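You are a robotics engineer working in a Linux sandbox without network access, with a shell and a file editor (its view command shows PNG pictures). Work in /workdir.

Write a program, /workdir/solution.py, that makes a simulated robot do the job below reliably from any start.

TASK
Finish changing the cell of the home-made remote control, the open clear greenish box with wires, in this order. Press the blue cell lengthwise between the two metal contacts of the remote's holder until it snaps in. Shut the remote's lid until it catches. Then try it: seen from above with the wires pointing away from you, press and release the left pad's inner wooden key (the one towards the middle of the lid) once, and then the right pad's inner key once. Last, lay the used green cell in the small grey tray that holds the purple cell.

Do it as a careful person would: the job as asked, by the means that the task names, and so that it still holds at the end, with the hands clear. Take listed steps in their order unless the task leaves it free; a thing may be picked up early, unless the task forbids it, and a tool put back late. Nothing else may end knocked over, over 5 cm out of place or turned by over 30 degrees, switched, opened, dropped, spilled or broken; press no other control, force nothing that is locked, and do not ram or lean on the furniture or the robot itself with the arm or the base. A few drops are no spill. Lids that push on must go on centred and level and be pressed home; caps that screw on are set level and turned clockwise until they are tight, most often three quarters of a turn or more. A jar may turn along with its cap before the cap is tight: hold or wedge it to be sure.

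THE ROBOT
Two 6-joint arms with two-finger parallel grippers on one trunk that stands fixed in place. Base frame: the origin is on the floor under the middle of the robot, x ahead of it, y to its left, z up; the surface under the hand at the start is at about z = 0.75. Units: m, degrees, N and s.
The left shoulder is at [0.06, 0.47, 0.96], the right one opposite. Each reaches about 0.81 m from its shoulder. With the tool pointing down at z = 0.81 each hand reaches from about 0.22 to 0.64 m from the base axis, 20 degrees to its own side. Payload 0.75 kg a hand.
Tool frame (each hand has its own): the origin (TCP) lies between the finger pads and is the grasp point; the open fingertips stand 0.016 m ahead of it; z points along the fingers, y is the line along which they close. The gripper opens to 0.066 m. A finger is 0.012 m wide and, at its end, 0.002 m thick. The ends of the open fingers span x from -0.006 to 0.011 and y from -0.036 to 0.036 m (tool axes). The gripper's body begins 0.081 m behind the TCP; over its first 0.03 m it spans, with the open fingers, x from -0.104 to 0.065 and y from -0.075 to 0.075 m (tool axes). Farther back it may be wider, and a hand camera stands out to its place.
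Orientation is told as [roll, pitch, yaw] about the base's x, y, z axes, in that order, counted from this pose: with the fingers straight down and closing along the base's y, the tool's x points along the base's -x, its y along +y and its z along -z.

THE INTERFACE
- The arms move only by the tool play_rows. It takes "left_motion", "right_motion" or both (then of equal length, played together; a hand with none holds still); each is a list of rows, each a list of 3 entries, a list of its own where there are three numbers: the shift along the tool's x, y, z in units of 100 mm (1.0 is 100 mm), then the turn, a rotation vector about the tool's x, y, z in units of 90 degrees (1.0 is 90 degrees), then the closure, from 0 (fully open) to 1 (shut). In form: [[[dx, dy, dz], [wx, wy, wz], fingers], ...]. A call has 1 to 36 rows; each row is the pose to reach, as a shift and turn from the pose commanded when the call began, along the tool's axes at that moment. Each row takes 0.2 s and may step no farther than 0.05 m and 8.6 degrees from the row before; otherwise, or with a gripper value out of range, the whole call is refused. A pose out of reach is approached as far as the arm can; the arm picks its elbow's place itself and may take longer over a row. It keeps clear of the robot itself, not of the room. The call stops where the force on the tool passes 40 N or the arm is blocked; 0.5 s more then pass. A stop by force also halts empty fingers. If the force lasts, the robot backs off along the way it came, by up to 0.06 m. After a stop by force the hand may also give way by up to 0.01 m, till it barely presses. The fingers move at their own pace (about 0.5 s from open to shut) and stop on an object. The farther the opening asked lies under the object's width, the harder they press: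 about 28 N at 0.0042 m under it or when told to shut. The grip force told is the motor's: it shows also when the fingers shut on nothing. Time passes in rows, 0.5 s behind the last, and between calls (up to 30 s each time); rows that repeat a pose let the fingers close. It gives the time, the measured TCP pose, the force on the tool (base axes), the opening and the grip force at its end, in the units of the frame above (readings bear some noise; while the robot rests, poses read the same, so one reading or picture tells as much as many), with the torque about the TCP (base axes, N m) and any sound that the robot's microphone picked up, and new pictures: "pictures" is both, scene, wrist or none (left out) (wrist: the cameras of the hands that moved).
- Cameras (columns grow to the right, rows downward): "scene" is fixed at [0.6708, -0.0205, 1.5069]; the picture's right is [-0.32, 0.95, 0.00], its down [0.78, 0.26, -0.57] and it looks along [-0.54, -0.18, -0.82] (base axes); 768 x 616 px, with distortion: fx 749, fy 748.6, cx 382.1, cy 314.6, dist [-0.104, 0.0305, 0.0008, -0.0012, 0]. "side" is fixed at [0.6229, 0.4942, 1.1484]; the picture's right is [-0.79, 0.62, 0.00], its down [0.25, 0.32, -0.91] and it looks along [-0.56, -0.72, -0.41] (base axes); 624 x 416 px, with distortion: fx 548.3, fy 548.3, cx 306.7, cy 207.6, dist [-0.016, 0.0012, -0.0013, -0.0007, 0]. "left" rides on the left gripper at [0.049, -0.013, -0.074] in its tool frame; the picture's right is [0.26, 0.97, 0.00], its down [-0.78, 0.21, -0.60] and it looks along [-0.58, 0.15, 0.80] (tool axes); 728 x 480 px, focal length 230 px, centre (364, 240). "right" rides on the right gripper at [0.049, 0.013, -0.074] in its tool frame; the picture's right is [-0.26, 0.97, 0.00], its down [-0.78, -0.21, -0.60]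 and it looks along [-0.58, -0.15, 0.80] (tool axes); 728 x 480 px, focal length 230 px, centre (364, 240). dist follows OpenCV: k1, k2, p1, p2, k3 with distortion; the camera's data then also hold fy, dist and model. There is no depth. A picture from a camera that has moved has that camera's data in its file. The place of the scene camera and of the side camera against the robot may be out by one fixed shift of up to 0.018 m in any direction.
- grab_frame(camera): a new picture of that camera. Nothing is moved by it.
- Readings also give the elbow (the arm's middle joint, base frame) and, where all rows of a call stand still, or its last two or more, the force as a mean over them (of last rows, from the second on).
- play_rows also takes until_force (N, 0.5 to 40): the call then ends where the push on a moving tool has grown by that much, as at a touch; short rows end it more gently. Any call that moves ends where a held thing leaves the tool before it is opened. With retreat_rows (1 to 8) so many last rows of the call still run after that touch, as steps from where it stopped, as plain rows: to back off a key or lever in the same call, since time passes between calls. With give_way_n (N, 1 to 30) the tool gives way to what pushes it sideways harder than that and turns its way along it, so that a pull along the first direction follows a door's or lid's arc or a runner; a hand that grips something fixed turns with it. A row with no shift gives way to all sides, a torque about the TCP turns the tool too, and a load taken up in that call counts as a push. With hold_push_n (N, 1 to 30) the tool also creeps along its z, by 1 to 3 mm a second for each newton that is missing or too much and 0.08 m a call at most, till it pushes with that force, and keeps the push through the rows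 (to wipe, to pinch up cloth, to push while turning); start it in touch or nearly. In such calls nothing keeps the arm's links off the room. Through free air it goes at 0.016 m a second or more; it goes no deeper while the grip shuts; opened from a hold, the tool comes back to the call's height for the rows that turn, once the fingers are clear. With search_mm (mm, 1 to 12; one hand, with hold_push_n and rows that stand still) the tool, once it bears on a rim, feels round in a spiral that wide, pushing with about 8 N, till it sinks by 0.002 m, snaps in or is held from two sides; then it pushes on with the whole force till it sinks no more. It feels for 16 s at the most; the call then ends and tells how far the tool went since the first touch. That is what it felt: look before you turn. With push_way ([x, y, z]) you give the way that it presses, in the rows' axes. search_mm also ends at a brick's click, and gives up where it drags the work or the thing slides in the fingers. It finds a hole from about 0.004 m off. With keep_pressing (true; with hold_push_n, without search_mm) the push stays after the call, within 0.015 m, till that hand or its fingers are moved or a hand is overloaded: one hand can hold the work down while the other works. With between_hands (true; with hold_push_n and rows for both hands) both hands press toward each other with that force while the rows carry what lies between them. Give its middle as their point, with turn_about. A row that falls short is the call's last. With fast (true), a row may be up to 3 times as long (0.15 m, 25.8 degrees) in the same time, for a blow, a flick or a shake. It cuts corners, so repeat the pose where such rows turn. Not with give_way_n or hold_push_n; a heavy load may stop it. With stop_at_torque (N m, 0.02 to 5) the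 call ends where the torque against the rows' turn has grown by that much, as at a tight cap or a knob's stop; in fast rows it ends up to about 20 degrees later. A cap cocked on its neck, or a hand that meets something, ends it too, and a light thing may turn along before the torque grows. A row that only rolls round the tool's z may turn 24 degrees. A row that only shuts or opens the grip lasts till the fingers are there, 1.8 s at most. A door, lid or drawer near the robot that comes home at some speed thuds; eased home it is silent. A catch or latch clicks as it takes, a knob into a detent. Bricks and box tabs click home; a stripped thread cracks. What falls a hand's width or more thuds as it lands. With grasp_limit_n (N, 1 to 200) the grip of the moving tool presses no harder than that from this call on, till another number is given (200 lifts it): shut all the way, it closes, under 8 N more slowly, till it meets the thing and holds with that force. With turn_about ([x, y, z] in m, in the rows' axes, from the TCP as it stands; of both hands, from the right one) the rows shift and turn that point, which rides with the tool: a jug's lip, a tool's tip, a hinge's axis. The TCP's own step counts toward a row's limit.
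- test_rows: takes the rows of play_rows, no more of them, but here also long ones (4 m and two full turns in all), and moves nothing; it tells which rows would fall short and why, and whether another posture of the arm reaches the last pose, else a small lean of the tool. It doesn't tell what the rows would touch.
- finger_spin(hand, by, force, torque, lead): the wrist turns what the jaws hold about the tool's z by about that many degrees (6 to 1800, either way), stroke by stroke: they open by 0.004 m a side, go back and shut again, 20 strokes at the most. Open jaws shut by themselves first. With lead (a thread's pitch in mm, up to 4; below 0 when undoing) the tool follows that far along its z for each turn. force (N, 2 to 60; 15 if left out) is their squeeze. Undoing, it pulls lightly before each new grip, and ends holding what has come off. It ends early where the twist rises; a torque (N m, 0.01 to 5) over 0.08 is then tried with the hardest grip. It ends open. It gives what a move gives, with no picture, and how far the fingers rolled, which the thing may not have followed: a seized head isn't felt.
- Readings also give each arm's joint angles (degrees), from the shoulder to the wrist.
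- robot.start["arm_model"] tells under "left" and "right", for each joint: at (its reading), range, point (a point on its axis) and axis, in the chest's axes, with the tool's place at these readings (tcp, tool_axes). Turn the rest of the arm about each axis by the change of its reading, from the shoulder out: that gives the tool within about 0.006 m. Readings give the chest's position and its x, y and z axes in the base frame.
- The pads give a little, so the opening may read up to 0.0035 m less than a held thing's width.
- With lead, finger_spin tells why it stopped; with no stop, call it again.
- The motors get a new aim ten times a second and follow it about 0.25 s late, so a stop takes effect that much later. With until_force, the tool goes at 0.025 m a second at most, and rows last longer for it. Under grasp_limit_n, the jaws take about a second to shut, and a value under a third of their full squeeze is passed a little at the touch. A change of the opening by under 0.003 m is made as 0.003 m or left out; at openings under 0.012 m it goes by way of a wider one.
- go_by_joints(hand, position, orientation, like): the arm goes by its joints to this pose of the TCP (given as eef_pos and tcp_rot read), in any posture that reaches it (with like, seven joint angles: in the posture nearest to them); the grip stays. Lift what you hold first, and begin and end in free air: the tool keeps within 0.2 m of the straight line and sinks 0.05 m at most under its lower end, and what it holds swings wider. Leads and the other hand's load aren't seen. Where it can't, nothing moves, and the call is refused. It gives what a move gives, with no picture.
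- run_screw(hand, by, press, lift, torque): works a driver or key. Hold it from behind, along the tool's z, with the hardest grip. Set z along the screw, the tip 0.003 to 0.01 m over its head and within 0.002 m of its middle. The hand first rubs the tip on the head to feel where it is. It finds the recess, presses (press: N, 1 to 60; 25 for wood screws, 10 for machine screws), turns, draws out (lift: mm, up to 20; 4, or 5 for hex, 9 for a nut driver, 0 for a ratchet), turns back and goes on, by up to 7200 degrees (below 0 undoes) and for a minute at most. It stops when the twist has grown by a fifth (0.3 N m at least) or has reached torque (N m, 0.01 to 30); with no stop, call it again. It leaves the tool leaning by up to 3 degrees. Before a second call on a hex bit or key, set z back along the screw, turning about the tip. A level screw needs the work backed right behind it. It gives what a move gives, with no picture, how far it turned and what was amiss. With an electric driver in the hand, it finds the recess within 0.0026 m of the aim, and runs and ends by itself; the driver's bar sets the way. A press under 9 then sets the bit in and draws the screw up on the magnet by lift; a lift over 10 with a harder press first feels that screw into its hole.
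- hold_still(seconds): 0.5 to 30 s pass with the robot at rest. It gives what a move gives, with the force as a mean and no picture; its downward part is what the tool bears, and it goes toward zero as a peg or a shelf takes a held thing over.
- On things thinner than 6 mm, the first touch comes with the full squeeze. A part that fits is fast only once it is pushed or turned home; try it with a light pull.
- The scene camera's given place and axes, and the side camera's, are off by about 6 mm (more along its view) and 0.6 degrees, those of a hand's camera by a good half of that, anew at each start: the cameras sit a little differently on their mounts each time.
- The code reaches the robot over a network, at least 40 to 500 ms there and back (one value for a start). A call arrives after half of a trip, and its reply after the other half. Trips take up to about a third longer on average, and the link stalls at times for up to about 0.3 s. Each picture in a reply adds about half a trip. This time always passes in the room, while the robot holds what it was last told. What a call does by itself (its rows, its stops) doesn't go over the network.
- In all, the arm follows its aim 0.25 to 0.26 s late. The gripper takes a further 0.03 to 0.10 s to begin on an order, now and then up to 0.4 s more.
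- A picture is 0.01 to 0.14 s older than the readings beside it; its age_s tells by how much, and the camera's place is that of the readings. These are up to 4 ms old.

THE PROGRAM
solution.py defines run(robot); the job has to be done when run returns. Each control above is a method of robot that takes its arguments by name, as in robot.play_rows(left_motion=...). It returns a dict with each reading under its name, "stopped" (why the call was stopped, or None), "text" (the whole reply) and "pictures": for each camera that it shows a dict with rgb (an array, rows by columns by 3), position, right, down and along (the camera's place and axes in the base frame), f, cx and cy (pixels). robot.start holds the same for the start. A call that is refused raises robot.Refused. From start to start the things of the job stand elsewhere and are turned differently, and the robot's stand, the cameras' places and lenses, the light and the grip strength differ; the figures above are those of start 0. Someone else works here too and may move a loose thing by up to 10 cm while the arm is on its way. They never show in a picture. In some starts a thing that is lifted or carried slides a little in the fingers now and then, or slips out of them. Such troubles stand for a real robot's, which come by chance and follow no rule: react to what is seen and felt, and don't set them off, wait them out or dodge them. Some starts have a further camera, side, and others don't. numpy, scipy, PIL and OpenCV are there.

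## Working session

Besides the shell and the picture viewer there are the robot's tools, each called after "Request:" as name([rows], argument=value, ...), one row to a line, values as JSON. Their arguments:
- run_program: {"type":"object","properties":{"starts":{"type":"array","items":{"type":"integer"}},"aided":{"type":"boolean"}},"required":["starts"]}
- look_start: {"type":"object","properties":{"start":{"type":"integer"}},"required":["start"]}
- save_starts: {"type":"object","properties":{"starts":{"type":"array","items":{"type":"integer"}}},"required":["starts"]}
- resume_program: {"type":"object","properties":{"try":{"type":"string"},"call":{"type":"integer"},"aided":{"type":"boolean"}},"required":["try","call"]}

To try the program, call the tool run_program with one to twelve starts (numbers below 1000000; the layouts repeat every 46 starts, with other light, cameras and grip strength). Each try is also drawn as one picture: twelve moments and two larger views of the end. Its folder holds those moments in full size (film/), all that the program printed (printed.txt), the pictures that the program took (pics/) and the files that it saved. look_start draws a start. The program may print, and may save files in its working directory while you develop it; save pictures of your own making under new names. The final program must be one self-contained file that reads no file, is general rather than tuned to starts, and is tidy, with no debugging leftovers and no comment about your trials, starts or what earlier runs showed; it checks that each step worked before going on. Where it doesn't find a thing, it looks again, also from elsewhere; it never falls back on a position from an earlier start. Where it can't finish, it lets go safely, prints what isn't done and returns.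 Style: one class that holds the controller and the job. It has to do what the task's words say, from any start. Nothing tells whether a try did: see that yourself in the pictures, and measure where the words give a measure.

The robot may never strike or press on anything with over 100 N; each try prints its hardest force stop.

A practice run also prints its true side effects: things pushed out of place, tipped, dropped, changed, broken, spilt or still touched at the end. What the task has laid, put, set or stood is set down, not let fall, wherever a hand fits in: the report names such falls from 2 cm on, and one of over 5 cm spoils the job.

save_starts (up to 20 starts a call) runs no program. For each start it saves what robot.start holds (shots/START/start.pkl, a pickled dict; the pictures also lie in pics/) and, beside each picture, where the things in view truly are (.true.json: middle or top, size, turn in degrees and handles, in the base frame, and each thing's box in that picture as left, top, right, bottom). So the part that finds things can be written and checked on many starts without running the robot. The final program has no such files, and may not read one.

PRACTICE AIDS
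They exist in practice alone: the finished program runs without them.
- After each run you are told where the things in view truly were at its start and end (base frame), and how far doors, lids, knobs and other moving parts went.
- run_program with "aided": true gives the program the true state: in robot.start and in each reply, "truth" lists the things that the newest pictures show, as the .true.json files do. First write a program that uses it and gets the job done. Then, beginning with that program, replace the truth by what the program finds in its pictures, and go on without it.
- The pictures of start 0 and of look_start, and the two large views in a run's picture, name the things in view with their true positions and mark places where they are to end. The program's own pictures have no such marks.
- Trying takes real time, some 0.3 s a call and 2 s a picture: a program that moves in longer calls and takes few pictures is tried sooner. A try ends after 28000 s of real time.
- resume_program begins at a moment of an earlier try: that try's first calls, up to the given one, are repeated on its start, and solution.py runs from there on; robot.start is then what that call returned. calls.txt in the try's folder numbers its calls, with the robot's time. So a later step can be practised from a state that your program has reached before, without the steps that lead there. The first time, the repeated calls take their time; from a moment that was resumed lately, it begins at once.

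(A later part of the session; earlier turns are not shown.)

```bash
cd /workdir; cat src/10_geometry.py src/20_pictures.py src/25_fingers.py src/30_cells.py
```

```text
from colorsys import rgb_to_hsv
from itertools import cycle, islice
from types import SimpleNamespace

import cv2
import numpy as np
from scipy.ndimage import map_coordinates, uniform_filter1d
from scipy.spatial import ConvexHull, cKDTree
from scipy.spatial.transform import Rotation

inv = np.linalg.inv
norm = np.linalg.norm

TABLE = 0.75
WORK_AREA = ((0.17, 0.78), (-0.42, 0.42))


# ---------------------------------------------------------------- poses (4x4, metres, radians)

def rigid(shift=(0, 0, 0), turn=(0, 0, 0)):
    """A pose from a shift and a rotation vector."""
    pose = np.eye(4)
    pose[:3, :3] = cv2.Rodrigues(np.array(turn, float))[0]
    pose[:3, 3] = shift
    return pose


def frame(origin, z, x):
    """The pose with this z axis whose x axis lies nearest to x."""
    pose = rigid(origin)
    y = unit(np.cross(z, x))
    pose[:3, :3] = np.array([np.cross(y, unit(z)), y, unit(z)]).T
    return pose


def carry(pose, points):
    return np.asarray(points, float) @ pose[:3, :3].T + pose[:3, 3]


def rotvec(pose):
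    return Rotation.from_matrix(pose[:3, :3]).as_rotvec()


def unit(vector):
    return np.asarray(vector, float) / (norm(vector, axis=-1, keepdims=True) + 1e-12)


def turned(pose, turn, about):
    """The pose turned by a rotation vector about a point, both in the outer frame."""
    return rigid(about, turn) @ rigid(-np.asarray(about)) @ pose


def mm(*values):
    return np.array(values, float) / 1000


# ---------------------------------------------------------------- pictures

def view_of(shot):
    """A picture with its camera; free marks the pixels that the fingers leave."""
    rgb = np.asarray(shot['rgb'])[..., :3].astype(np.float32)
    return SimpleNamespace(
        rgb=rgb, free=np.ones(rgb.shape[:2], np.float32), pose=frame(shot['position'], shot['along'], shot['right']),
        focal=np.array([shot['f'], shot.get('fy') or shot['f']]), centre=np.array([shot['cx'], shot['cy']]) - 0.5,
        dist=shot.get('dist'))


def distort(view, xy):
    if view.dist is None:
        return xy
    k1, k2, p1, p2, k3 = view.dist
    x, y = xy[..., 0], xy[..., 1]
    r2 = np.minimum(x * x + y * y, 1.5)
    radial = 1 + r2 * (k1 + r2 * (k2 + r2 * k3))
    return np.stack([x * radial + 2 * p1 * x * y + p2 * (r2 + 2 * x * x),
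                     y * radial + p1 * (r2 + 2 * y * y) + 2 * p2 * x * y], -1)


def project(view, points):
    """Pixels of points given in the camera's frame."""
    return distort(view, points[..., :2] / np.maximum(points[..., 2:], 0.005)) * view.focal + view.centre


def rays_of(view, pixels):
    seen = (np.asarray(pixels, float) - view.centre) / view.focal
    xy = seen
    for _ in range(0 if view.dist is None else 5):
        xy = xy + seen - distort(view, xy)
    return np.concatenate([xy, np.ones_like(xy[..., :1])], -1)


def on_level(view, pixels, height):
    """Where the rays of these pixels meet a level plane."""
    rays = rays_of(view, pixels) @ view.pose[:3, :3].T
    return view.pose[:3, 3] + rays * (height - view.pose[2, 3]) / np.minimum(rays[..., 2:], -0.02)


def blur(image, sigma):
    return cv2.GaussianBlur(image, (0, 0), sigma)


def sample(image, pixels):
    """Values between the pixels; zero outside the picture."""
    return map_coordinates(image, [pixels[..., 1], pixels[..., 0]], order=1)


def find_edges(image, pixels, normals, reach):
    """Along each normal, the place of the steepest rise and its slope."""
    steps = np.arange(-reach - 1, reach + 1.01, 0.5)
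    slope = 2 * np.gradient(sample(image, pixels[:, None] + normals[:, None] * steps[:, None]), axis=1)
    best = (slope * np.exp(-0.3 * (steps / reach) ** 2))[:, 2:-2].argmax(1) + 2
    before, peak, after = (slope[np.arange(len(best)), best + k] for k in (-1, 0, 1))
    shift = np.clip(0.25 * (before - after) / np.minimum(before - 2 * peak + after, -1e-9), -0.5, 0.5)
    return pixels + normals * (steps[best] + shift)[:, None], peak


def fit_edges(outline, pictures, spread, least, reaches, values=None):
    """Fits the values that outline(values) turns into pixels and normals, one pair for each picture.

    The values are drawn towards zero as spread allows; an edge counts from the slope least on.
    Gives the values, the share of the visible outline that lies on an edge, and the share that is visible.
    """
    values = np.zeros(len(spread)) if values is None else values
    for reach in reaches:
        lines = outline(values)
        found = [find_edges(image, *line, reach) for (image, _), line in zip(pictures, lines)]
        edges, slope = (np.concatenate(part) for part in zip(*found))
        visible = np.concatenate([sample(free, line[0]) for (_, free), line in zip(pictures, lines)]) > 0.99
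        normals = np.concatenate([line[1] for line in lines])
        trust = visible * np.clip(slope / least - 0.5, 0, 1)

        def misses(trial):
            return ((np.concatenate([line[0] for line in outline(trial)]) - edges) * normals).sum(1)

        miss = misses(values)
        jacobian = np.array([(misses(values + 0.02 * step) - miss) / 0.02 for step in np.diag(spread)]).T
        change = np.zeros(len(spread))
        for _ in range(4):
            weight = trust / (1 + ((miss + jacobian @ change) / (0.3 * reach)) ** 2)
            weighted = jacobian.T * weight
            change = -np.linalg.solve(weighted @ jacobian + np.eye(len(spread)), weighted @ miss + values / spread)
        values = values + change * spread
    close = np.abs(miss + jacobian @ change) < 1.2
    return values, (trust * close).sum() / max(visible.sum(), 1), visible.mean()


# ---------------------------------------------------------------- fingers (tool frame in mm, y counted from the opening)

TIP = mm(5, 0, 15.3)
FINGER_HULLS = (
    [(0, 0, 15.3), (10, 0, 15.3), (10, 2, 15.3), (0, 2, 15.3), (-25, 6, -53), (22, 5, -30), (19, 20, -26), (-14, 20, -26)],
    [(x, y, z) for y in (5, 25.5) for x, z in ((22, -33), (28, -42), (31, -50), (30, -58), (26, -72), (-25, -55), (-25, -72))])
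FINGER_EDGES = (((0, 0, 15.3), (-24.7, 6.8, -52.5), 1, np.linspace(0.04, 0.85, 16)),
                ((10, 0.85, 15.3), (17.5, 17.7, -22.5), -1, np.linspace(0.03, 0.42, 10)),
                ((10, 0.2, 15.3), (0, 0, 15.3), 1, np.linspace(0.25, 0.75, 4)))


def finger_points(points, opening, side):
    return (np.array(points) / 1000 + [0, opening / 2, 0]) * [1, side, 1]


def mask_out(view, pixels):
    outline = cv2.convexHull(np.rint(pixels).astype(np.int32))
    cv2.fillConvexPoly(view.free, outline, 0)
    cv2.polylines(view.free, [outline], True, 0, 5)


def mask_fingers(view, mount, opening):
    for side in (1, -1):
        for hull in FINGER_HULLS:
            mask_out(view, project(view, carry(mount, finger_points(hull, opening, side))))


def fit_mount(views, openings, mount):
    """The tool's pose in its camera's frame, from the outlines of the dark fingers on a bright ground."""
    near = np.sign(inv(mount)[1, 3])
    samples = []
    for opening in openings:
        rows = [(a + share * (b - a), 0.02 * (b - a), side * outward)
                for side in (1, -1) for index, (*ends, outward, shares) in enumerate(FINGER_EDGES)
                if index < 2 or side != near or opening > 0.06
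                for a, b in [finger_points(ends, opening, side)] for share in shares]
        samples.append([np.array(column) for column in zip(*rows)])

    def outline(values):
        pose = mount @ rigid(values[:3], values[3:])
        lines = []
        for view, (points, steps, outward) in zip(views, samples):
            pixels = project(view, carry(pose, points))
            along = unit(project(view, carry(pose, points + steps)) - pixels)
            lines.append((pixels, along[:, ::-1] * [-1, 1] * outward[:, None]))
        return lines

    pictures = [(blur(view.rgb.mean(2), 0.8), view.free) for view in views]
    soft = [blur(np.log(image + 20), 2.5) for image, _ in pictures]

    def contrast(values):
        return sum((sample(image, pixels + 4 * normals) - sample(image, pixels - 4 * normals)).sum()
                   for image, (pixels, normals) in zip(soft, outline(values)))

    span = np.arange(-0.009, 0.0091, 0.002)
    coarse = max((np.array([x, y, z, 0, 0, 0]) for x in span for y in span for z in span), key=contrast)
    values, share, _ = fit_edges(outline, pictures, np.array([0.003] * 3 + [0.006] * 3), 3.0, (8, 5, 3, 3), coarse)
    return mount @ rigid(values[:3], values[3:]), share


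# ---------------------------------------------------------------- cells (a cell's x axis runs along it, to its plus end)

CELL_LENGTH, CELL_RADIUS = 0.0476, 0.00655
HALO = 0.3  # pixels by which blur widens a cell
TINTS = {'blue': (-1, 0, 1), 'green': (-0.5, 1, -0.5)}
HUES = {'blue': (198, 232), 'green': (110, 165), 'purple': (238, 290)}


def tint(view, colour):
    """How strongly each pixel shows a cell's colour."""
    return view.rgb @ np.array(TINTS[colour], np.float32) / (view.rgb.sum(2) + 120)


def without_cell(view, colour):
    """The picture with the broad patches of a cell's colour masked out."""
    patches = (blur(tint(view, colour), 1.0) > 0.12).astype(np.uint8)
    for operation, size in ((cv2.MORPH_OPEN, 7), (cv2.MORPH_CLOSE, 9), (cv2.MORPH_DILATE, 7)):
        patches = cv2.morphologyEx(patches, operation, np.ones((size, size)))
    return SimpleNamespace(**{**vars(view), 'free': view.free * (1 - patches)})


def has_colour(view, place, colour):
    """Whether the more vivid half of a cell at place has the hue of this colour."""
    points = mm(*[(x, y, 0) for x in range(-20, 21, 2) for y in range(-4, 5, 2)])
    pixels = project(view, carry(inv(view.pose) @ place, points))
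    pixels = pixels[sample(view.free, pixels) > 0.99]
    if len(pixels) < 10:
        return False
    rgb = np.stack([sample(view.rgb[..., k], pixels) for k in range(3)], -1)
    chroma = np.ptp(rgb, axis=1) / (rgb.sum(1) + 120)
    vivid = chroma >= np.median(chroma)
    return chroma[vivid].mean() > 0.07 and HUES[colour][0] < 360 * rgb_to_hsv(*rgb[vivid].mean(0))[0] < HUES[colour][1]


def cell_outline(view, place):
    """Pixels and inward normals of the outline of a cell at place (camera frame)."""
    middle, axis = place[:3, 3], place[:3, 0]
    toward = (middle @ axis) * axis - middle
    limb = np.arccos(min(CELL_RADIUS / norm(toward), 0.99))
    toward = unit(toward)
    across = np.cross(axis, toward)
    runs = [(np.linspace(-0.46, 0.46, 14), np.full(14, side * limb)) for side in (1, -1)]
    for end in (0.5, -0.5):
        faces_us = end * (middle @ axis + end * CELL_LENGTH) < 0
        arc = np.linspace(-0.7, 0.7, 9)
        runs.append((np.full(9, end), np.pi + arc * (np.pi - limb) if faces_us else arc * limb))
    pixels, normals = [], []
    for shares, angles in runs:
        points = middle + np.outer(shares * CELL_LENGTH, axis)
        points += CELL_RADIUS * (np.outer(np.cos(angles), toward) + np.outer(np.sin(angles), across))
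        pixels.append(project(view, points))
        normals.append(unit(np.gradient(pixels[-1], axis=0))[:, ::-1] * [-1, 1])
    pixels, normals = np.concatenate(pixels), np.concatenate(normals)
    return pixels, normals * np.sign(((pixels.mean(0) - pixels) * normals).sum(1))[:, None]


def fit_cell(views, colour, guess, spread, reaches=(8, 5, 3, 2, 2)):
    """Refines a cell's pose; spread tells how far it may shift along its three axes and turn about y and z."""
    def pose(values):
        return guess @ rigid(values[:3], (0, *values[3:5]))

    def outline(values):
        lines = [cell_outline(view, inv(view.pose) @ pose(values)) for view in views]
        return [(pixels - (HALO + values[5]) * inward, inward) for pixels, inward in lines]

    def without_print(view):
        size = 1 + 2 * round(0.002 * view.focal[0] / norm(guess[:3, 3] - view.pose[:3, 3]))
        return cv2.morphologyEx(blur(view.rgb @ np.float32(TINTS[colour]), 0.7), cv2.MORPH_CLOSE, np.ones((size, size)))

    pictures = [(without_print(view), view.free) for view in views]
    values, share, visible = fit_edges(outline, pictures, np.array([*spread, HALO]), 3.5, reaches)
    return pose(values), share, visible


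def level_cell(middle, axis, up=(0, 0, 1)):
    """A cell's pose with its x axis along axis and its z axis as near to up as that allows."""
    return frame(middle, np.cross(axis, np.cross(up, axis)), axis)


def groove_lead(view, cell):
    """By how much the blue cell glints more near its +x end than near the other; only the plus end has a groove that does."""
    place = inv(view.pose) @ cell
    middle, axis = place[:3, 3], place[:3, 0]
    toward = unit((middle @ axis) * axis - middle)
    along, angles = np.arange(-27, 27.1, 0.25) / 1000, np.linspace(-0.9, 0.9, 19)[:, None, None]
    ring = np.cos(angles) * toward + np.sin(angles) * np.cross(axis, toward)
    pixels = project(view, middle + along[:, None] * axis + CELL_RADIUS * ring)
    light = sample(np.log(view.rgb[..., :2].sum(2) + 60), pixels)
    sleeve = sample(tint(view, 'blue') * view.free, pixels) > 0.15
    ridge = np.maximum(0, light[:, 6:-6] - np.maximum(light[:, :-12], light[:, 12:])) * sleeve[:, :-12] * sleeve[:, 12:]
    glint = np.sqrt((ridge ** 2).mean(0))
    return glint[-34:].max() - glint[:34].max()


def cells_in(view, colour):
    """Poses of the cells of this colour in the picture, the clearest first."""
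    patches = cv2.morphologyEx((blur(tint(view, colour), 1.0) > 0.07) * view.free, cv2.MORPH_CLOSE, np.ones((5, 5)))
    count, labels, stats, _ = cv2.connectedComponentsWithStats(patches.astype(np.uint8))
    found = []
    for label in np.nonzero(stats[1:count, cv2.CC_STAT_AREA] > 40)[0] + 1:
        points = on_level(view, np.argwhere(labels == label)[:, ::-1], TABLE + 0.007)
        middle = points.mean(0)
        _, widths, axes = np.linalg.svd((points - middle) / np.sqrt(len(points) / 12), full_matrices=False)
        if not (0.02 < widths[0] < 0.09 and all(low < at < high for at, (low, high) in zip(middle, WORK_AREA))):
            continue
        reach = max(4, round(0.006 * view.focal[0] / norm(middle - view.pose[:3, 3])))
        pose, share, visible = fit_cell([view], colour, level_cell(middle, axes[0]), (0.008, 0.008, 0.008, 0.08, 0.2),
                                        (reach, reach, 3, 2, 2))
        if share > 0.6 and visible > 0.4 and has_colour(view, pose, colour):
            found.append((share * np.sqrt(visible), pose))
    return [pose for _, pose in sorted(found, key=lambda one: -one[0])]
```

```bash
cd /workdir; cat src/35_align.py; cut -c1-200 src/37_models.py | head -20; cat src/38_models.py
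```

```text
# ---------------------------------------------------------------- drawn models and their match with a picture

TABLE_COLOUR = (58, 58, 56)


def parts_of(boxes, wires):
    """The corners (m), widths (m) and colours of boxes and wires given in mm, from the bottom up."""
    parts = []
    for x0, x1, y0, y1, z0, z1, top, side in boxes:
        ring = [(x0, y0), (x1, y0), (x1, y1), (x0, y1)]
        parts.append((z1, [(x, y, z1) for x, y in ring], 0, top))
        for a, b in zip(ring, ring[1:] + ring[:1]) if side else ():
            parts.append((z0 + 0.01 * z1, [(*a, z0), (*b, z0), (*b, z1), (*a, z1)], 0, side))
    for width, colour, points in wires:
        points = np.array(points, float).reshape(-1, 3)
        for _ in range(2):
            a, b = points[:-1], points[1:]
            inner = np.stack([0.75 * a + 0.25 * b, 0.25 * a + 0.75 * b], 1).reshape(-1, 3)[1:-1]
            points = np.vstack([points[:1], inner, points[-1:]])
            parts.append(((a[2] + b[2] + width) / 2, [a, b, b, a], width, colour))
            if width > 1.9:
                parts.append(((a[2] + b[2] - width) / 2, [a, b, b, a], width + 1, np.multiply(colour, 0.45)))
    _, corners, widths, colours = zip(*sorted(parts, key=lambda part: part[0]))
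    return mm(*corners), mm(*widths), np.array(colours, float)


def rim_of(x0, x1, y0, y1, z, corner=4):
    """The points of a wire round a rectangle."""
    ring = np.array([(x1, y0), (x1, y1), (x0, y1), (x0, y0)], float)
    points = [point + corner * unit(other - point) for k, point in enumerate(ring) for other in (ring[k - 1], point, ring[k - 3])]
    return [(x, y, z) for x, y in [((x0 + x1) / 2, y0), *points, ((x0 + x1) / 2, y0)]]


def box_corners(x0, x1, y0, y1, z0, z1):
    return mm(*[(x, y, z) for x in (x0, x1) for y in (y0, y1) for z in (z0, z1)])


def model_of(hull, *layers):
    """A model to paint layer over layer, and to compare inside the outline of hull."""
    corners, widths, colours = (np.concatenate(column) for column in zip(*layers))
    return SimpleNamespace(hull=hull, corners=corners, widths=widths, paints=np.c_[colours, corners[..., 2].mean(1)].tolist())


def draw(view, model, place, window, fine=3):
    """Colours, heights and mask of the model at place (camera frame) in a window of the picture."""
    def spots(points):
        return np.clip(((project(view, points) - window.origin) * window.scale + 0.5) * fine - 0.5, -2e4, 2e4)

    corners = carry(place, model.corners)
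    along = corners[:, 1] - corners[:, 0]
    across = unit(np.cross(along, corners[:, 0])) * model.widths[:, None] / 2
    along = unit(along) * model.widths[:, None] / 8
    corners += across[:, None] * [[1], [1], [-1], [-1]] + along[:, None] * [[-1], [1], [1], [-1]]
    canvas = np.empty((window.size[1] * fine, window.size[0] * fine, 4), np.float32)
    canvas[:] = (*TABLE_COLOUR, 0)
    for quad, paint in zip(np.rint(spots(corners) * 16).astype(np.int32), model.paints):
        cv2.fillConvexPoly(canvas, quad, paint, 8, 4)
    canvas = cv2.resize(canvas, window.size, interpolation=cv2.INTER_AREA)
    mask = np.zeros(canvas.shape[:2], np.float32)
    cv2.fillConvexPoly(mask, cv2.convexHull(np.rint(spots(carry(place, model.hull)) / fine).astype(np.int32)), 1)
    return canvas[..., :3], canvas[..., 3], mask


def features(rgb):
    """Brightness and two colour contrasts, all but free of the light's strength."""
    total = rgb.sum(-1) + 60
    red, green, blue = np.moveaxis(rgb, -1, 0)
    return np.stack([0.5 * np.log(total), 4 * (red - green) / total, 2 * (red + green - 2 * blue) / total], -1).astype(np.float32)


def detail(image, mask, sigma=0.9):
    """The band of detail of an image inside a mask."""
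    fine, coarse = (blur(image * mask[..., None], s) / (blur(mask, s)[..., None] + 1e-3) for s in (sigma, 4 * sigma))
    return fine - coarse


def window_of(view, model, place, grain):
    """The part of the picture round the model, resampled to about grain metres a pixel."""
    hull = carry(place, model.hull)
    if hull[:, 2].min() < 0.02:
        return None
    scale = min(1.0, hull[:, 2].mean() / view.focal[0] / grain)
    pixels = project(view, hull)
    origin = np.maximum(pixels.min(0) - 6 / scale, 0).round()
    size = tuple(int(n) for n in (np.minimum(pixels.max(0) + 6 / scale, view.rgb.shape[1::-1]) - origin) * scale)
    if min(size) < 12:
        return None
    warp = np.array([[1 / scale, 0, origin[0]], [0, 1 / scale, origin[1]]])
    rgb, free = (cv2.warpAffine(image, warp, size, flags=cv2.INTER_LINEAR | cv2.WARP_INVERSE_MAP)
                 for image in (view.rgb if scale > 0.9 else blur(view.rgb, 0.45 / scale), view.free))
    return SimpleNamespace(origin=origin, size=size, scale=scale, rgb=rgb, free=(free > 0.99).astype(np.float32))


def align(view, model, guess, spread, grains=(0.002, 0.001, 0.0005), start=None, steps=6):
    """Moves the model from guess till its drawing matches the picture; gives its pose and the correlation.

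    spread tells how far the guess may be off, along and about the model's axes.
    """
    expected = inv(view.pose) @ guess
    place = expected if start is None else inv(view.pose) @ start
    stiffness = 1 / np.asarray(spread) ** 2
    score = 0.0
    for grain in grains:
        window = window_of(view, model, place, grain)
        if window is None:
            return guess, 0.0
        real = features(window.rgb)
        rays = rays_of(view, np.stack(np.meshgrid(*map(np.arange, window.size)), -1) / window.scale + window.origin)
        for _ in range(steps):
            rgb, height, mask = draw(view, model, place, window)
            mask *= window.free
            use = mask > 0
            if use.sum() < 100:
                return guess, 0.0
            made, seen = detail(features(blur(rgb, 0.6)), mask), detail(real, mask)[use]
            made *= np.sqrt((seen ** 2).sum(0) / ((made[use] ** 2).sum(0) + 1e-9)).clip(0.4, 1.5)
            gx, gy = (np.gradient(made, axis=axis)[use] for axis in (1, 0))
            made, ray = made[use], rays[use]
            depth = (cv2.dilate(height, np.ones((3, 3)))[use] + place[:3, 2] @ place[:3, 3]) / (ray @ place[:3, 2])
            slope = np.stack([gx, gy, -gx * ray[:, :1] - gy * ray[:, 1:2]], -1) @ place[:3, :3]
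            slope *= (view.focal[0] * window.scale / depth)[:, None, None]
            jacobian = np.concatenate([slope, np.cross(carry(inv(place), ray * depth[:, None])[:, None], slope)], -1)
            miss = ((made - seen) ** 2).sum(1)
            weight = cv2.erode(mask, np.ones((3, 3)))[use] / (1 + miss / (4 * np.median(miss) + 1e-9)) / (12 * miss.mean() + 1e-9)
            weighted = (jacobian * weight[:, None, None]).reshape(-1, 6).T
            offset = inv(place) @ expected
            step = np.linalg.solve(weighted @ jacobian.reshape(-1, 6) + np.diag(stiffness),
                                   weighted @ (made - seen).ravel() + stiffness * np.r_[offset[:3, 3], rotvec(offset)])
            place = place @ rigid(1.3 * step[:3], 1.3 * step[3:])
            score = float((made * seen).sum() / (norm(made) * norm(seen) + 1e-9))
            if max(norm(step[:3]), 0.04 * norm(step[3:])) < grain / 25:
                break
    return view.pose @ place, score


def flattened(view, level, grain):
    """A level grid over the work area, with the picture's colour at each point and whether it is in sight."""
    grid = np.stack(np.meshgrid(*(np.arange(*span, grain) for span in WORK_AREA), level, indexing='ij'), -1)[:, :, 0]
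    points = carry(inv(view.pose), grid)
    pixels = project(view, points)
    free = (sample(view.free, pixels) > 0.99) & (points[..., 2] > 0.4 * norm(points, axis=-1))
    rgb = cv2.remap(blur(view.rgb, 1.0), pixels.astype(np.float32), None, cv2.INTER_LINEAR, borderMode=cv2.BORDER_REPLICATE)
    return grid, rgb, free.astype(np.float32)


def bare_table(view, level):
    """Points of the work area, whether each is in sight, and whether it shows anything but the bare table."""
    grid, rgb, free = flattened(view, level, 0.003)
    ground = cv2.medianBlur(rgb.astype(np.uint8), 41).astype(np.float32)
    contrast = features(rgb) - features(ground)
    taken = (contrast[..., 0] > 0.12) | (norm(contrast[..., 1:], axis=-1) > 0.15) | (ground.mean(2) > 1.8 * np.median(ground))
    return grid.reshape(-1, 3), free.ravel() > 0, taken.ravel()


def candidates(view, model, count=5, grain=0.003):
    """Likely poses of a model that lies on the table: its top view is turned and laid over the flattened picture."""
    grid, rgb, free = flattened(view, TABLE + 0.008, grain)
    flat = detail(features(rgb), free) * free[..., None]
    half = int(norm(model.hull[:, :2], axis=1).max() / grain)
    above = SimpleNamespace(focal=np.full(2, 1 / grain), centre=np.full(2, half), dist=None)
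    window = SimpleNamespace(origin=0, scale=1, size=(2 * half + 1,) * 2)
    best, yaws = np.zeros(free.shape, np.float32), np.zeros(free.shape)
    for yaw in np.radians(np.arange(0, 360, 8)):
        rgb, _, mask = draw(above, model, inv(frame((0, 0, 1.008), (0, 0, -1), (0, 1, 0))) @ rigid(turn=(0, 0, yaw)), window)
        top = detail(features(rgb), mask) * mask[..., None]
        match = sum(cv2.filter2D(flat[..., k], -1, top[..., k], borderType=cv2.BORDER_CONSTANT) for k in range(3)) / norm(top)
        energy = cv2.filter2D((flat ** 2).sum(-1), -1, mask, borderType=cv2.BORDER_CONSTANT)
        match /= np.sqrt(np.maximum(energy, 0) + 0.1 * norm(top) ** 2)
        yaws[match > best] = yaw
        best = np.maximum(best, match)
    peaks = np.argwhere((best == cv2.dilate(best, np.ones((7, 7)))) & (best > 0.1))
    peaks = sorted(peaks, key=lambda peak: -best[tuple(peak)])[:count]
    return [rigid((*grid[i, j, :2], TABLE), (0, 0, yaws[i, j])) for i, j in peaks]


def search(view, model, guesses, rated):
    """The model's best pose anywhere in the picture; rated(pose, correlation) gives the pose with its score."""
    spread = [0.02] * 3 + [0.1] * 3
    rough = [rated(*align(view, model, guess, spread, (0.004, 0.002))) for guess in [*guesses, *candidates(view, model)]]
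    found = [rated(*align(view, model, pose, spread, (0.002, 0.001))) for pose, _ in sorted(rough, key=lambda one: -one[1])[:2]]
    return max(found, key=lambda one: one[1], default=(None, 0.0))


# ---------------------------------------------------------------- the remote and the tray (mm)
# The remote's x axis points to the right and its y axis towards the wires; z counts from its underside.
# A box is (x0, x1, y0, y1, z0, z1, top colour, side colour), a wire is (width, colour, points).

FLOOR, WALL, RIM, SWITCH = (143, 154, 158), (82, 87, 70), (157, 163, 138), (49, 50, 55)
SWITCH_SIDE, PLUNGER, WOOD, WOOD_SIDE = (36, 30, 24), (214, 67, 48), (191, 175, 127), (63, 55, 33)
FOIL, FOIL_SIDE, RED, TEAL = (187, 187, 196), (67, 62, 51), (176, 84, 74), (41, 84, 111)
VIOLET, DARK, KNUCKLE, RIM_SHADE = (86, 59, 97), (56, 60, 64), (179, 183, 163), (116, 122, 94)

BOX_PARTS = parts_of([
    (-50.1, 48.4, -37.5, 33.3, 0, 0.6, WALL, None), (-47.6, 46.2, -35.4, 31, 0, 1, FLOOR, None),
    (-49.2, -47.8, -36.7, 32.7, 2, 14, RIM_SHADE, WALL), (46, 47.6, -36.6, 32.6, 2, 14, RIM_SHADE, WALL),
    (-49.1, 47.5, -36.7, -35.5, 2, 14, RIM_SHADE, WALL), (-49, 47.5, 31.4, 33.4, 2, 14, RIM_SHADE, WALL),
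    (-41.1, -28.7, -10.6, -4.8, 2, 11.6, SWITCH, SWITCH_SIDE), (-21.4, -15.7, -3.9, 8.5, 2, 10.9, SWITCH, SWITCH_SIDE),
    (-47.3, -41.5, 3, 15.5, 2, 12, SWITCH, SWITCH_SIDE), (-35.9, -23.2, 15.6, 21.9, 2, 11.8, SWITCH, SWITCH_SIDE),
    (25.4, 38.1, -10, -4.6, 2, 11.5, SWITCH, SWITCH_SIDE), (19.3, 25.4, 2.7, 15.3, 2, 11.8, SWITCH, SWITCH_SIDE),
    (40.2, 46, -2.7, 9.8, 2, 11.3, SWITCH, SWITCH_SIDE), (31.3, 44.3, 17.1, 23.1, 2, 10.3, SWITCH, SWITCH_SIDE),
    (-30.6, 31.4, -14.5, -12.3, 2, 10, WOOD, WOOD_SIDE), (-30.5, 31.3, -32, -29.7, 2, 10.3, WOOD, WOOD_SIDE),
    (-32.4, -32, -28.7, -13.3, 2, 10.4, WOOD, WOOD_SIDE), (-31.4, -25.5, -29.9, -15.1, 2, 12, FOIL, FOIL_SIDE),
    (25.8, 32.1, -28.9, -13.8, 2, 11.8, FOIL, FOIL_SIDE), (-29.1, -14.8, -38.7, -37.1, 0, 13.5, KNUCKLE, None),
KEY, LID_EDGE, LID_HAZE, BLUE = (210, 176, 124), (160, 162, 140), (94, 94, 72), (35, 96, 190)
KEYS = ((-24, -13.4, -4.2, 14), (17.4, 27, -2.1, 15), (-40.7, -23.3, 13.8, 24.7), (26.8, 43.7, 15.4, 25.2),
        (-40.8, -23.9, -12.8, -2.7), (26.1, 42.1, -12.2, -2.8), (-52.1, -41.5, -1, 14.4), (43.1, 52.6, -2.6, 14.4))
LID_PARTS = parts_of([(*key, 24, 24.6, KEY, None) for key in KEYS], [
    (0.7, LID_EDGE, rim_of(-49.2, 47.3, -37.1, 32.9, 19.3)), (0.6, LID_EDGE, rim_of(-45.9, 47.3, -33.7, 29.8, 19.9)),
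    *[(0.7, LID_EDGE, [(x, -35, 20), (x, 31.5, 20)]) for x in (-16.2, -13.4, 16.3)]])
CELL_PARTS = parts_of([], [(11.6, BLUE, [(-23.9, -22.3, 10.4), (22.7, -22.3, 10.4)])])

TRAY_RIM, TRAY_WALL, TRAY_FLOOR = (153, 163, 166), (76, 81, 85), (116, 125, 126)
PURPLE, PRINT, PURPLE_AT = (140, 92, 195), (199, 181, 220), mm(0, 24.5, 11.2)
TRAY = model_of(
    box_corners(-46, 46, -41, 41, 0, 14),
    parts_of([(-41.7, 41.7, -37.8, 37.8, 0, 2.6, TRAY_WALL, None), (-38, 38, -26.8, 26.8, 0, 2.9, TRAY_FLOOR, None)],
             [*[(2.7, TRAY_RIM, [(-37.2, y, 7.7), (37.2, y, 7.7)]) for y in (-11.3, 11.3)],
              (12.8, PURPLE, [(-22.8, 24.5, 11.2), (21.7, 24.5, 11.2)])]),
    parts_of([], [(2.5, TRAY_RIM, rim_of(-40.5, 40.5, -35.6, 35.6, 13, 9.3)),
                  *[(1.9, PRINT, [(-14.6, y, 15.5), (15.4, y, 15.5)]) for y in (22.7, 28)]]))

HINGE, SEAT, CATCH = mm(0, -37.7, 14), mm(0.2, -22.2, 9), mm(2, 26, 20)
INNER_KEYS = {'left': mm(-17.7, 5, 24.5), 'right': mm(21.2, 6.5, 24.5)}
LID_OPEN, LID_AJAR, LID_DEPTH, LID_THICKNESS, RAIL_TOP = np.radians(121), 1.0, 0.0707, 0.006, 0.0113

# The ridges that no lead may cross, the point from which a lead is drawn away, and the height and gap at which it is pinched.
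CLEARINGS = {
    'remote': SimpleNamespace(
        ridges=[mm((x, y, 14), (to_x, to_y, 14)) for x, y, to_x, to_y in (
            (-48.7, -34, -48.7, 30), (-46, 32, -8, 32), (10, 32, 45, 32), (47.3, 30, 47.3, -34))],
        source=mm(0, -15, 14), inward=0.012, height=0.0155, gap=0.062),
    'tray': SimpleNamespace(
        ridges=[mm((-27, y, 8), (27, y, 8)) for y in (-11.3, 11.3)], source=mm(0, 0, 8), inward=0, height=0.01, gap=0.025)}

# Where a cell is laid: its places, its way there from the first pose on, the heights above that at which the hand
# looks again, how far it keeps from the lid while it is high, how near it has to come, and how far the fingers open.
BERTHS = {
    'remote': SimpleNamespace(
        places=[rigid(SEAT + mm(0, 0, 8), (0, -0.07, 0))], lifts=mm(23, 13, 5, 0), lead=mm(0, 20, 0), tolerance=mm(2, 1.6, 1.8),
        way=[rigid(mm(3.7, 0, 2.3), (0, -0.09, 0)), rigid(mm(-2, 0, 1.2), (0, -0.09, 0)), rigid(mm(-3, 0, -1.5), (0, 0.06, 0))],
        gap=0.019),
    'tray': SimpleNamespace(
        places=[rigid(mm(0, -0.5, 12), (0, 0, yaw)) for yaw in (0, np.pi)], lifts=mm(28, 14, 0), lead=0, tolerance=mm(5, 2.5, 3),
        way=[np.eye(4)], gap=0.018)}


def on_holder(cell):
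    """Whether a cell (remote's frame) can be pressed home; with its minus end on top of the contact it would wedge."""
    return cell[0, 0] > 0.96 and cell[2, 0] > -0.14 and all(np.abs(cell[:3, 3] - SEAT) < mm(7, 4, 13))


def leads_over(view, place, ridges):
    """Points where a lead lies across these pale ridges of a thing; it shows as a dark or coloured gap in them."""
    gaps, lines = [], [np.linspace(a, b, int(norm(b - a) / 0.0005)) for a, b in ridges]
    for points in lines:
        across = np.outer(mm(-0.8, -0.4, 0, 0.4, 0.8), np.cross((0, 0, 1), unit(points[-1] - points[0])))
        pixels = project(view, carry(inv(view.pose) @ place, points[:, None] + across))
        pale = uniform_filter1d(sample(view.rgb[..., :2].min(2), pixels).max(1), 5)
        gaps.append(np.c_[points, pale][sample(view.free, pixels).min(1) > 0.99])
    gaps = np.vstack(gaps)
    return gaps[gaps[:, 3] < 0.52 * np.median(gaps[:, 3]), :3]


def lid_pose(angle):
    """Takes points of the shut lid to where they are when it is open by angle."""
    return turned(np.eye(4), (angle, 0, 0), HINGE)


def lid_point(angle, radius, out):
    """A point between the two pads, so far from the hinge and so far out from the lid's underside."""
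    return carry(lid_pose(angle), HINGE + (CATCH[0], radius, out))


def remote_model(lid):
    """The remote with its lid open by this angle; once that is nearly shut, the cell is in its holder."""
    hull, layers = box_corners(-51, 49.5, -40, 35, 0, 14), [BOX_PARTS]
    if lid < LID_AJAR:
        hull = np.vstack([hull, carry(lid_pose(lid), box_corners(-53, 53, -6, 28, 26, 27))])
        layers = [(*BOX_PARTS[:2], 0.6 * BOX_PARTS[2] + 0.4 * np.array(LID_HAZE)), CELL_PARTS]
    return model_of(hull, *layers, (carry(lid_pose(lid), LID_PARTS[0]), *LID_PARTS[1:]))
```

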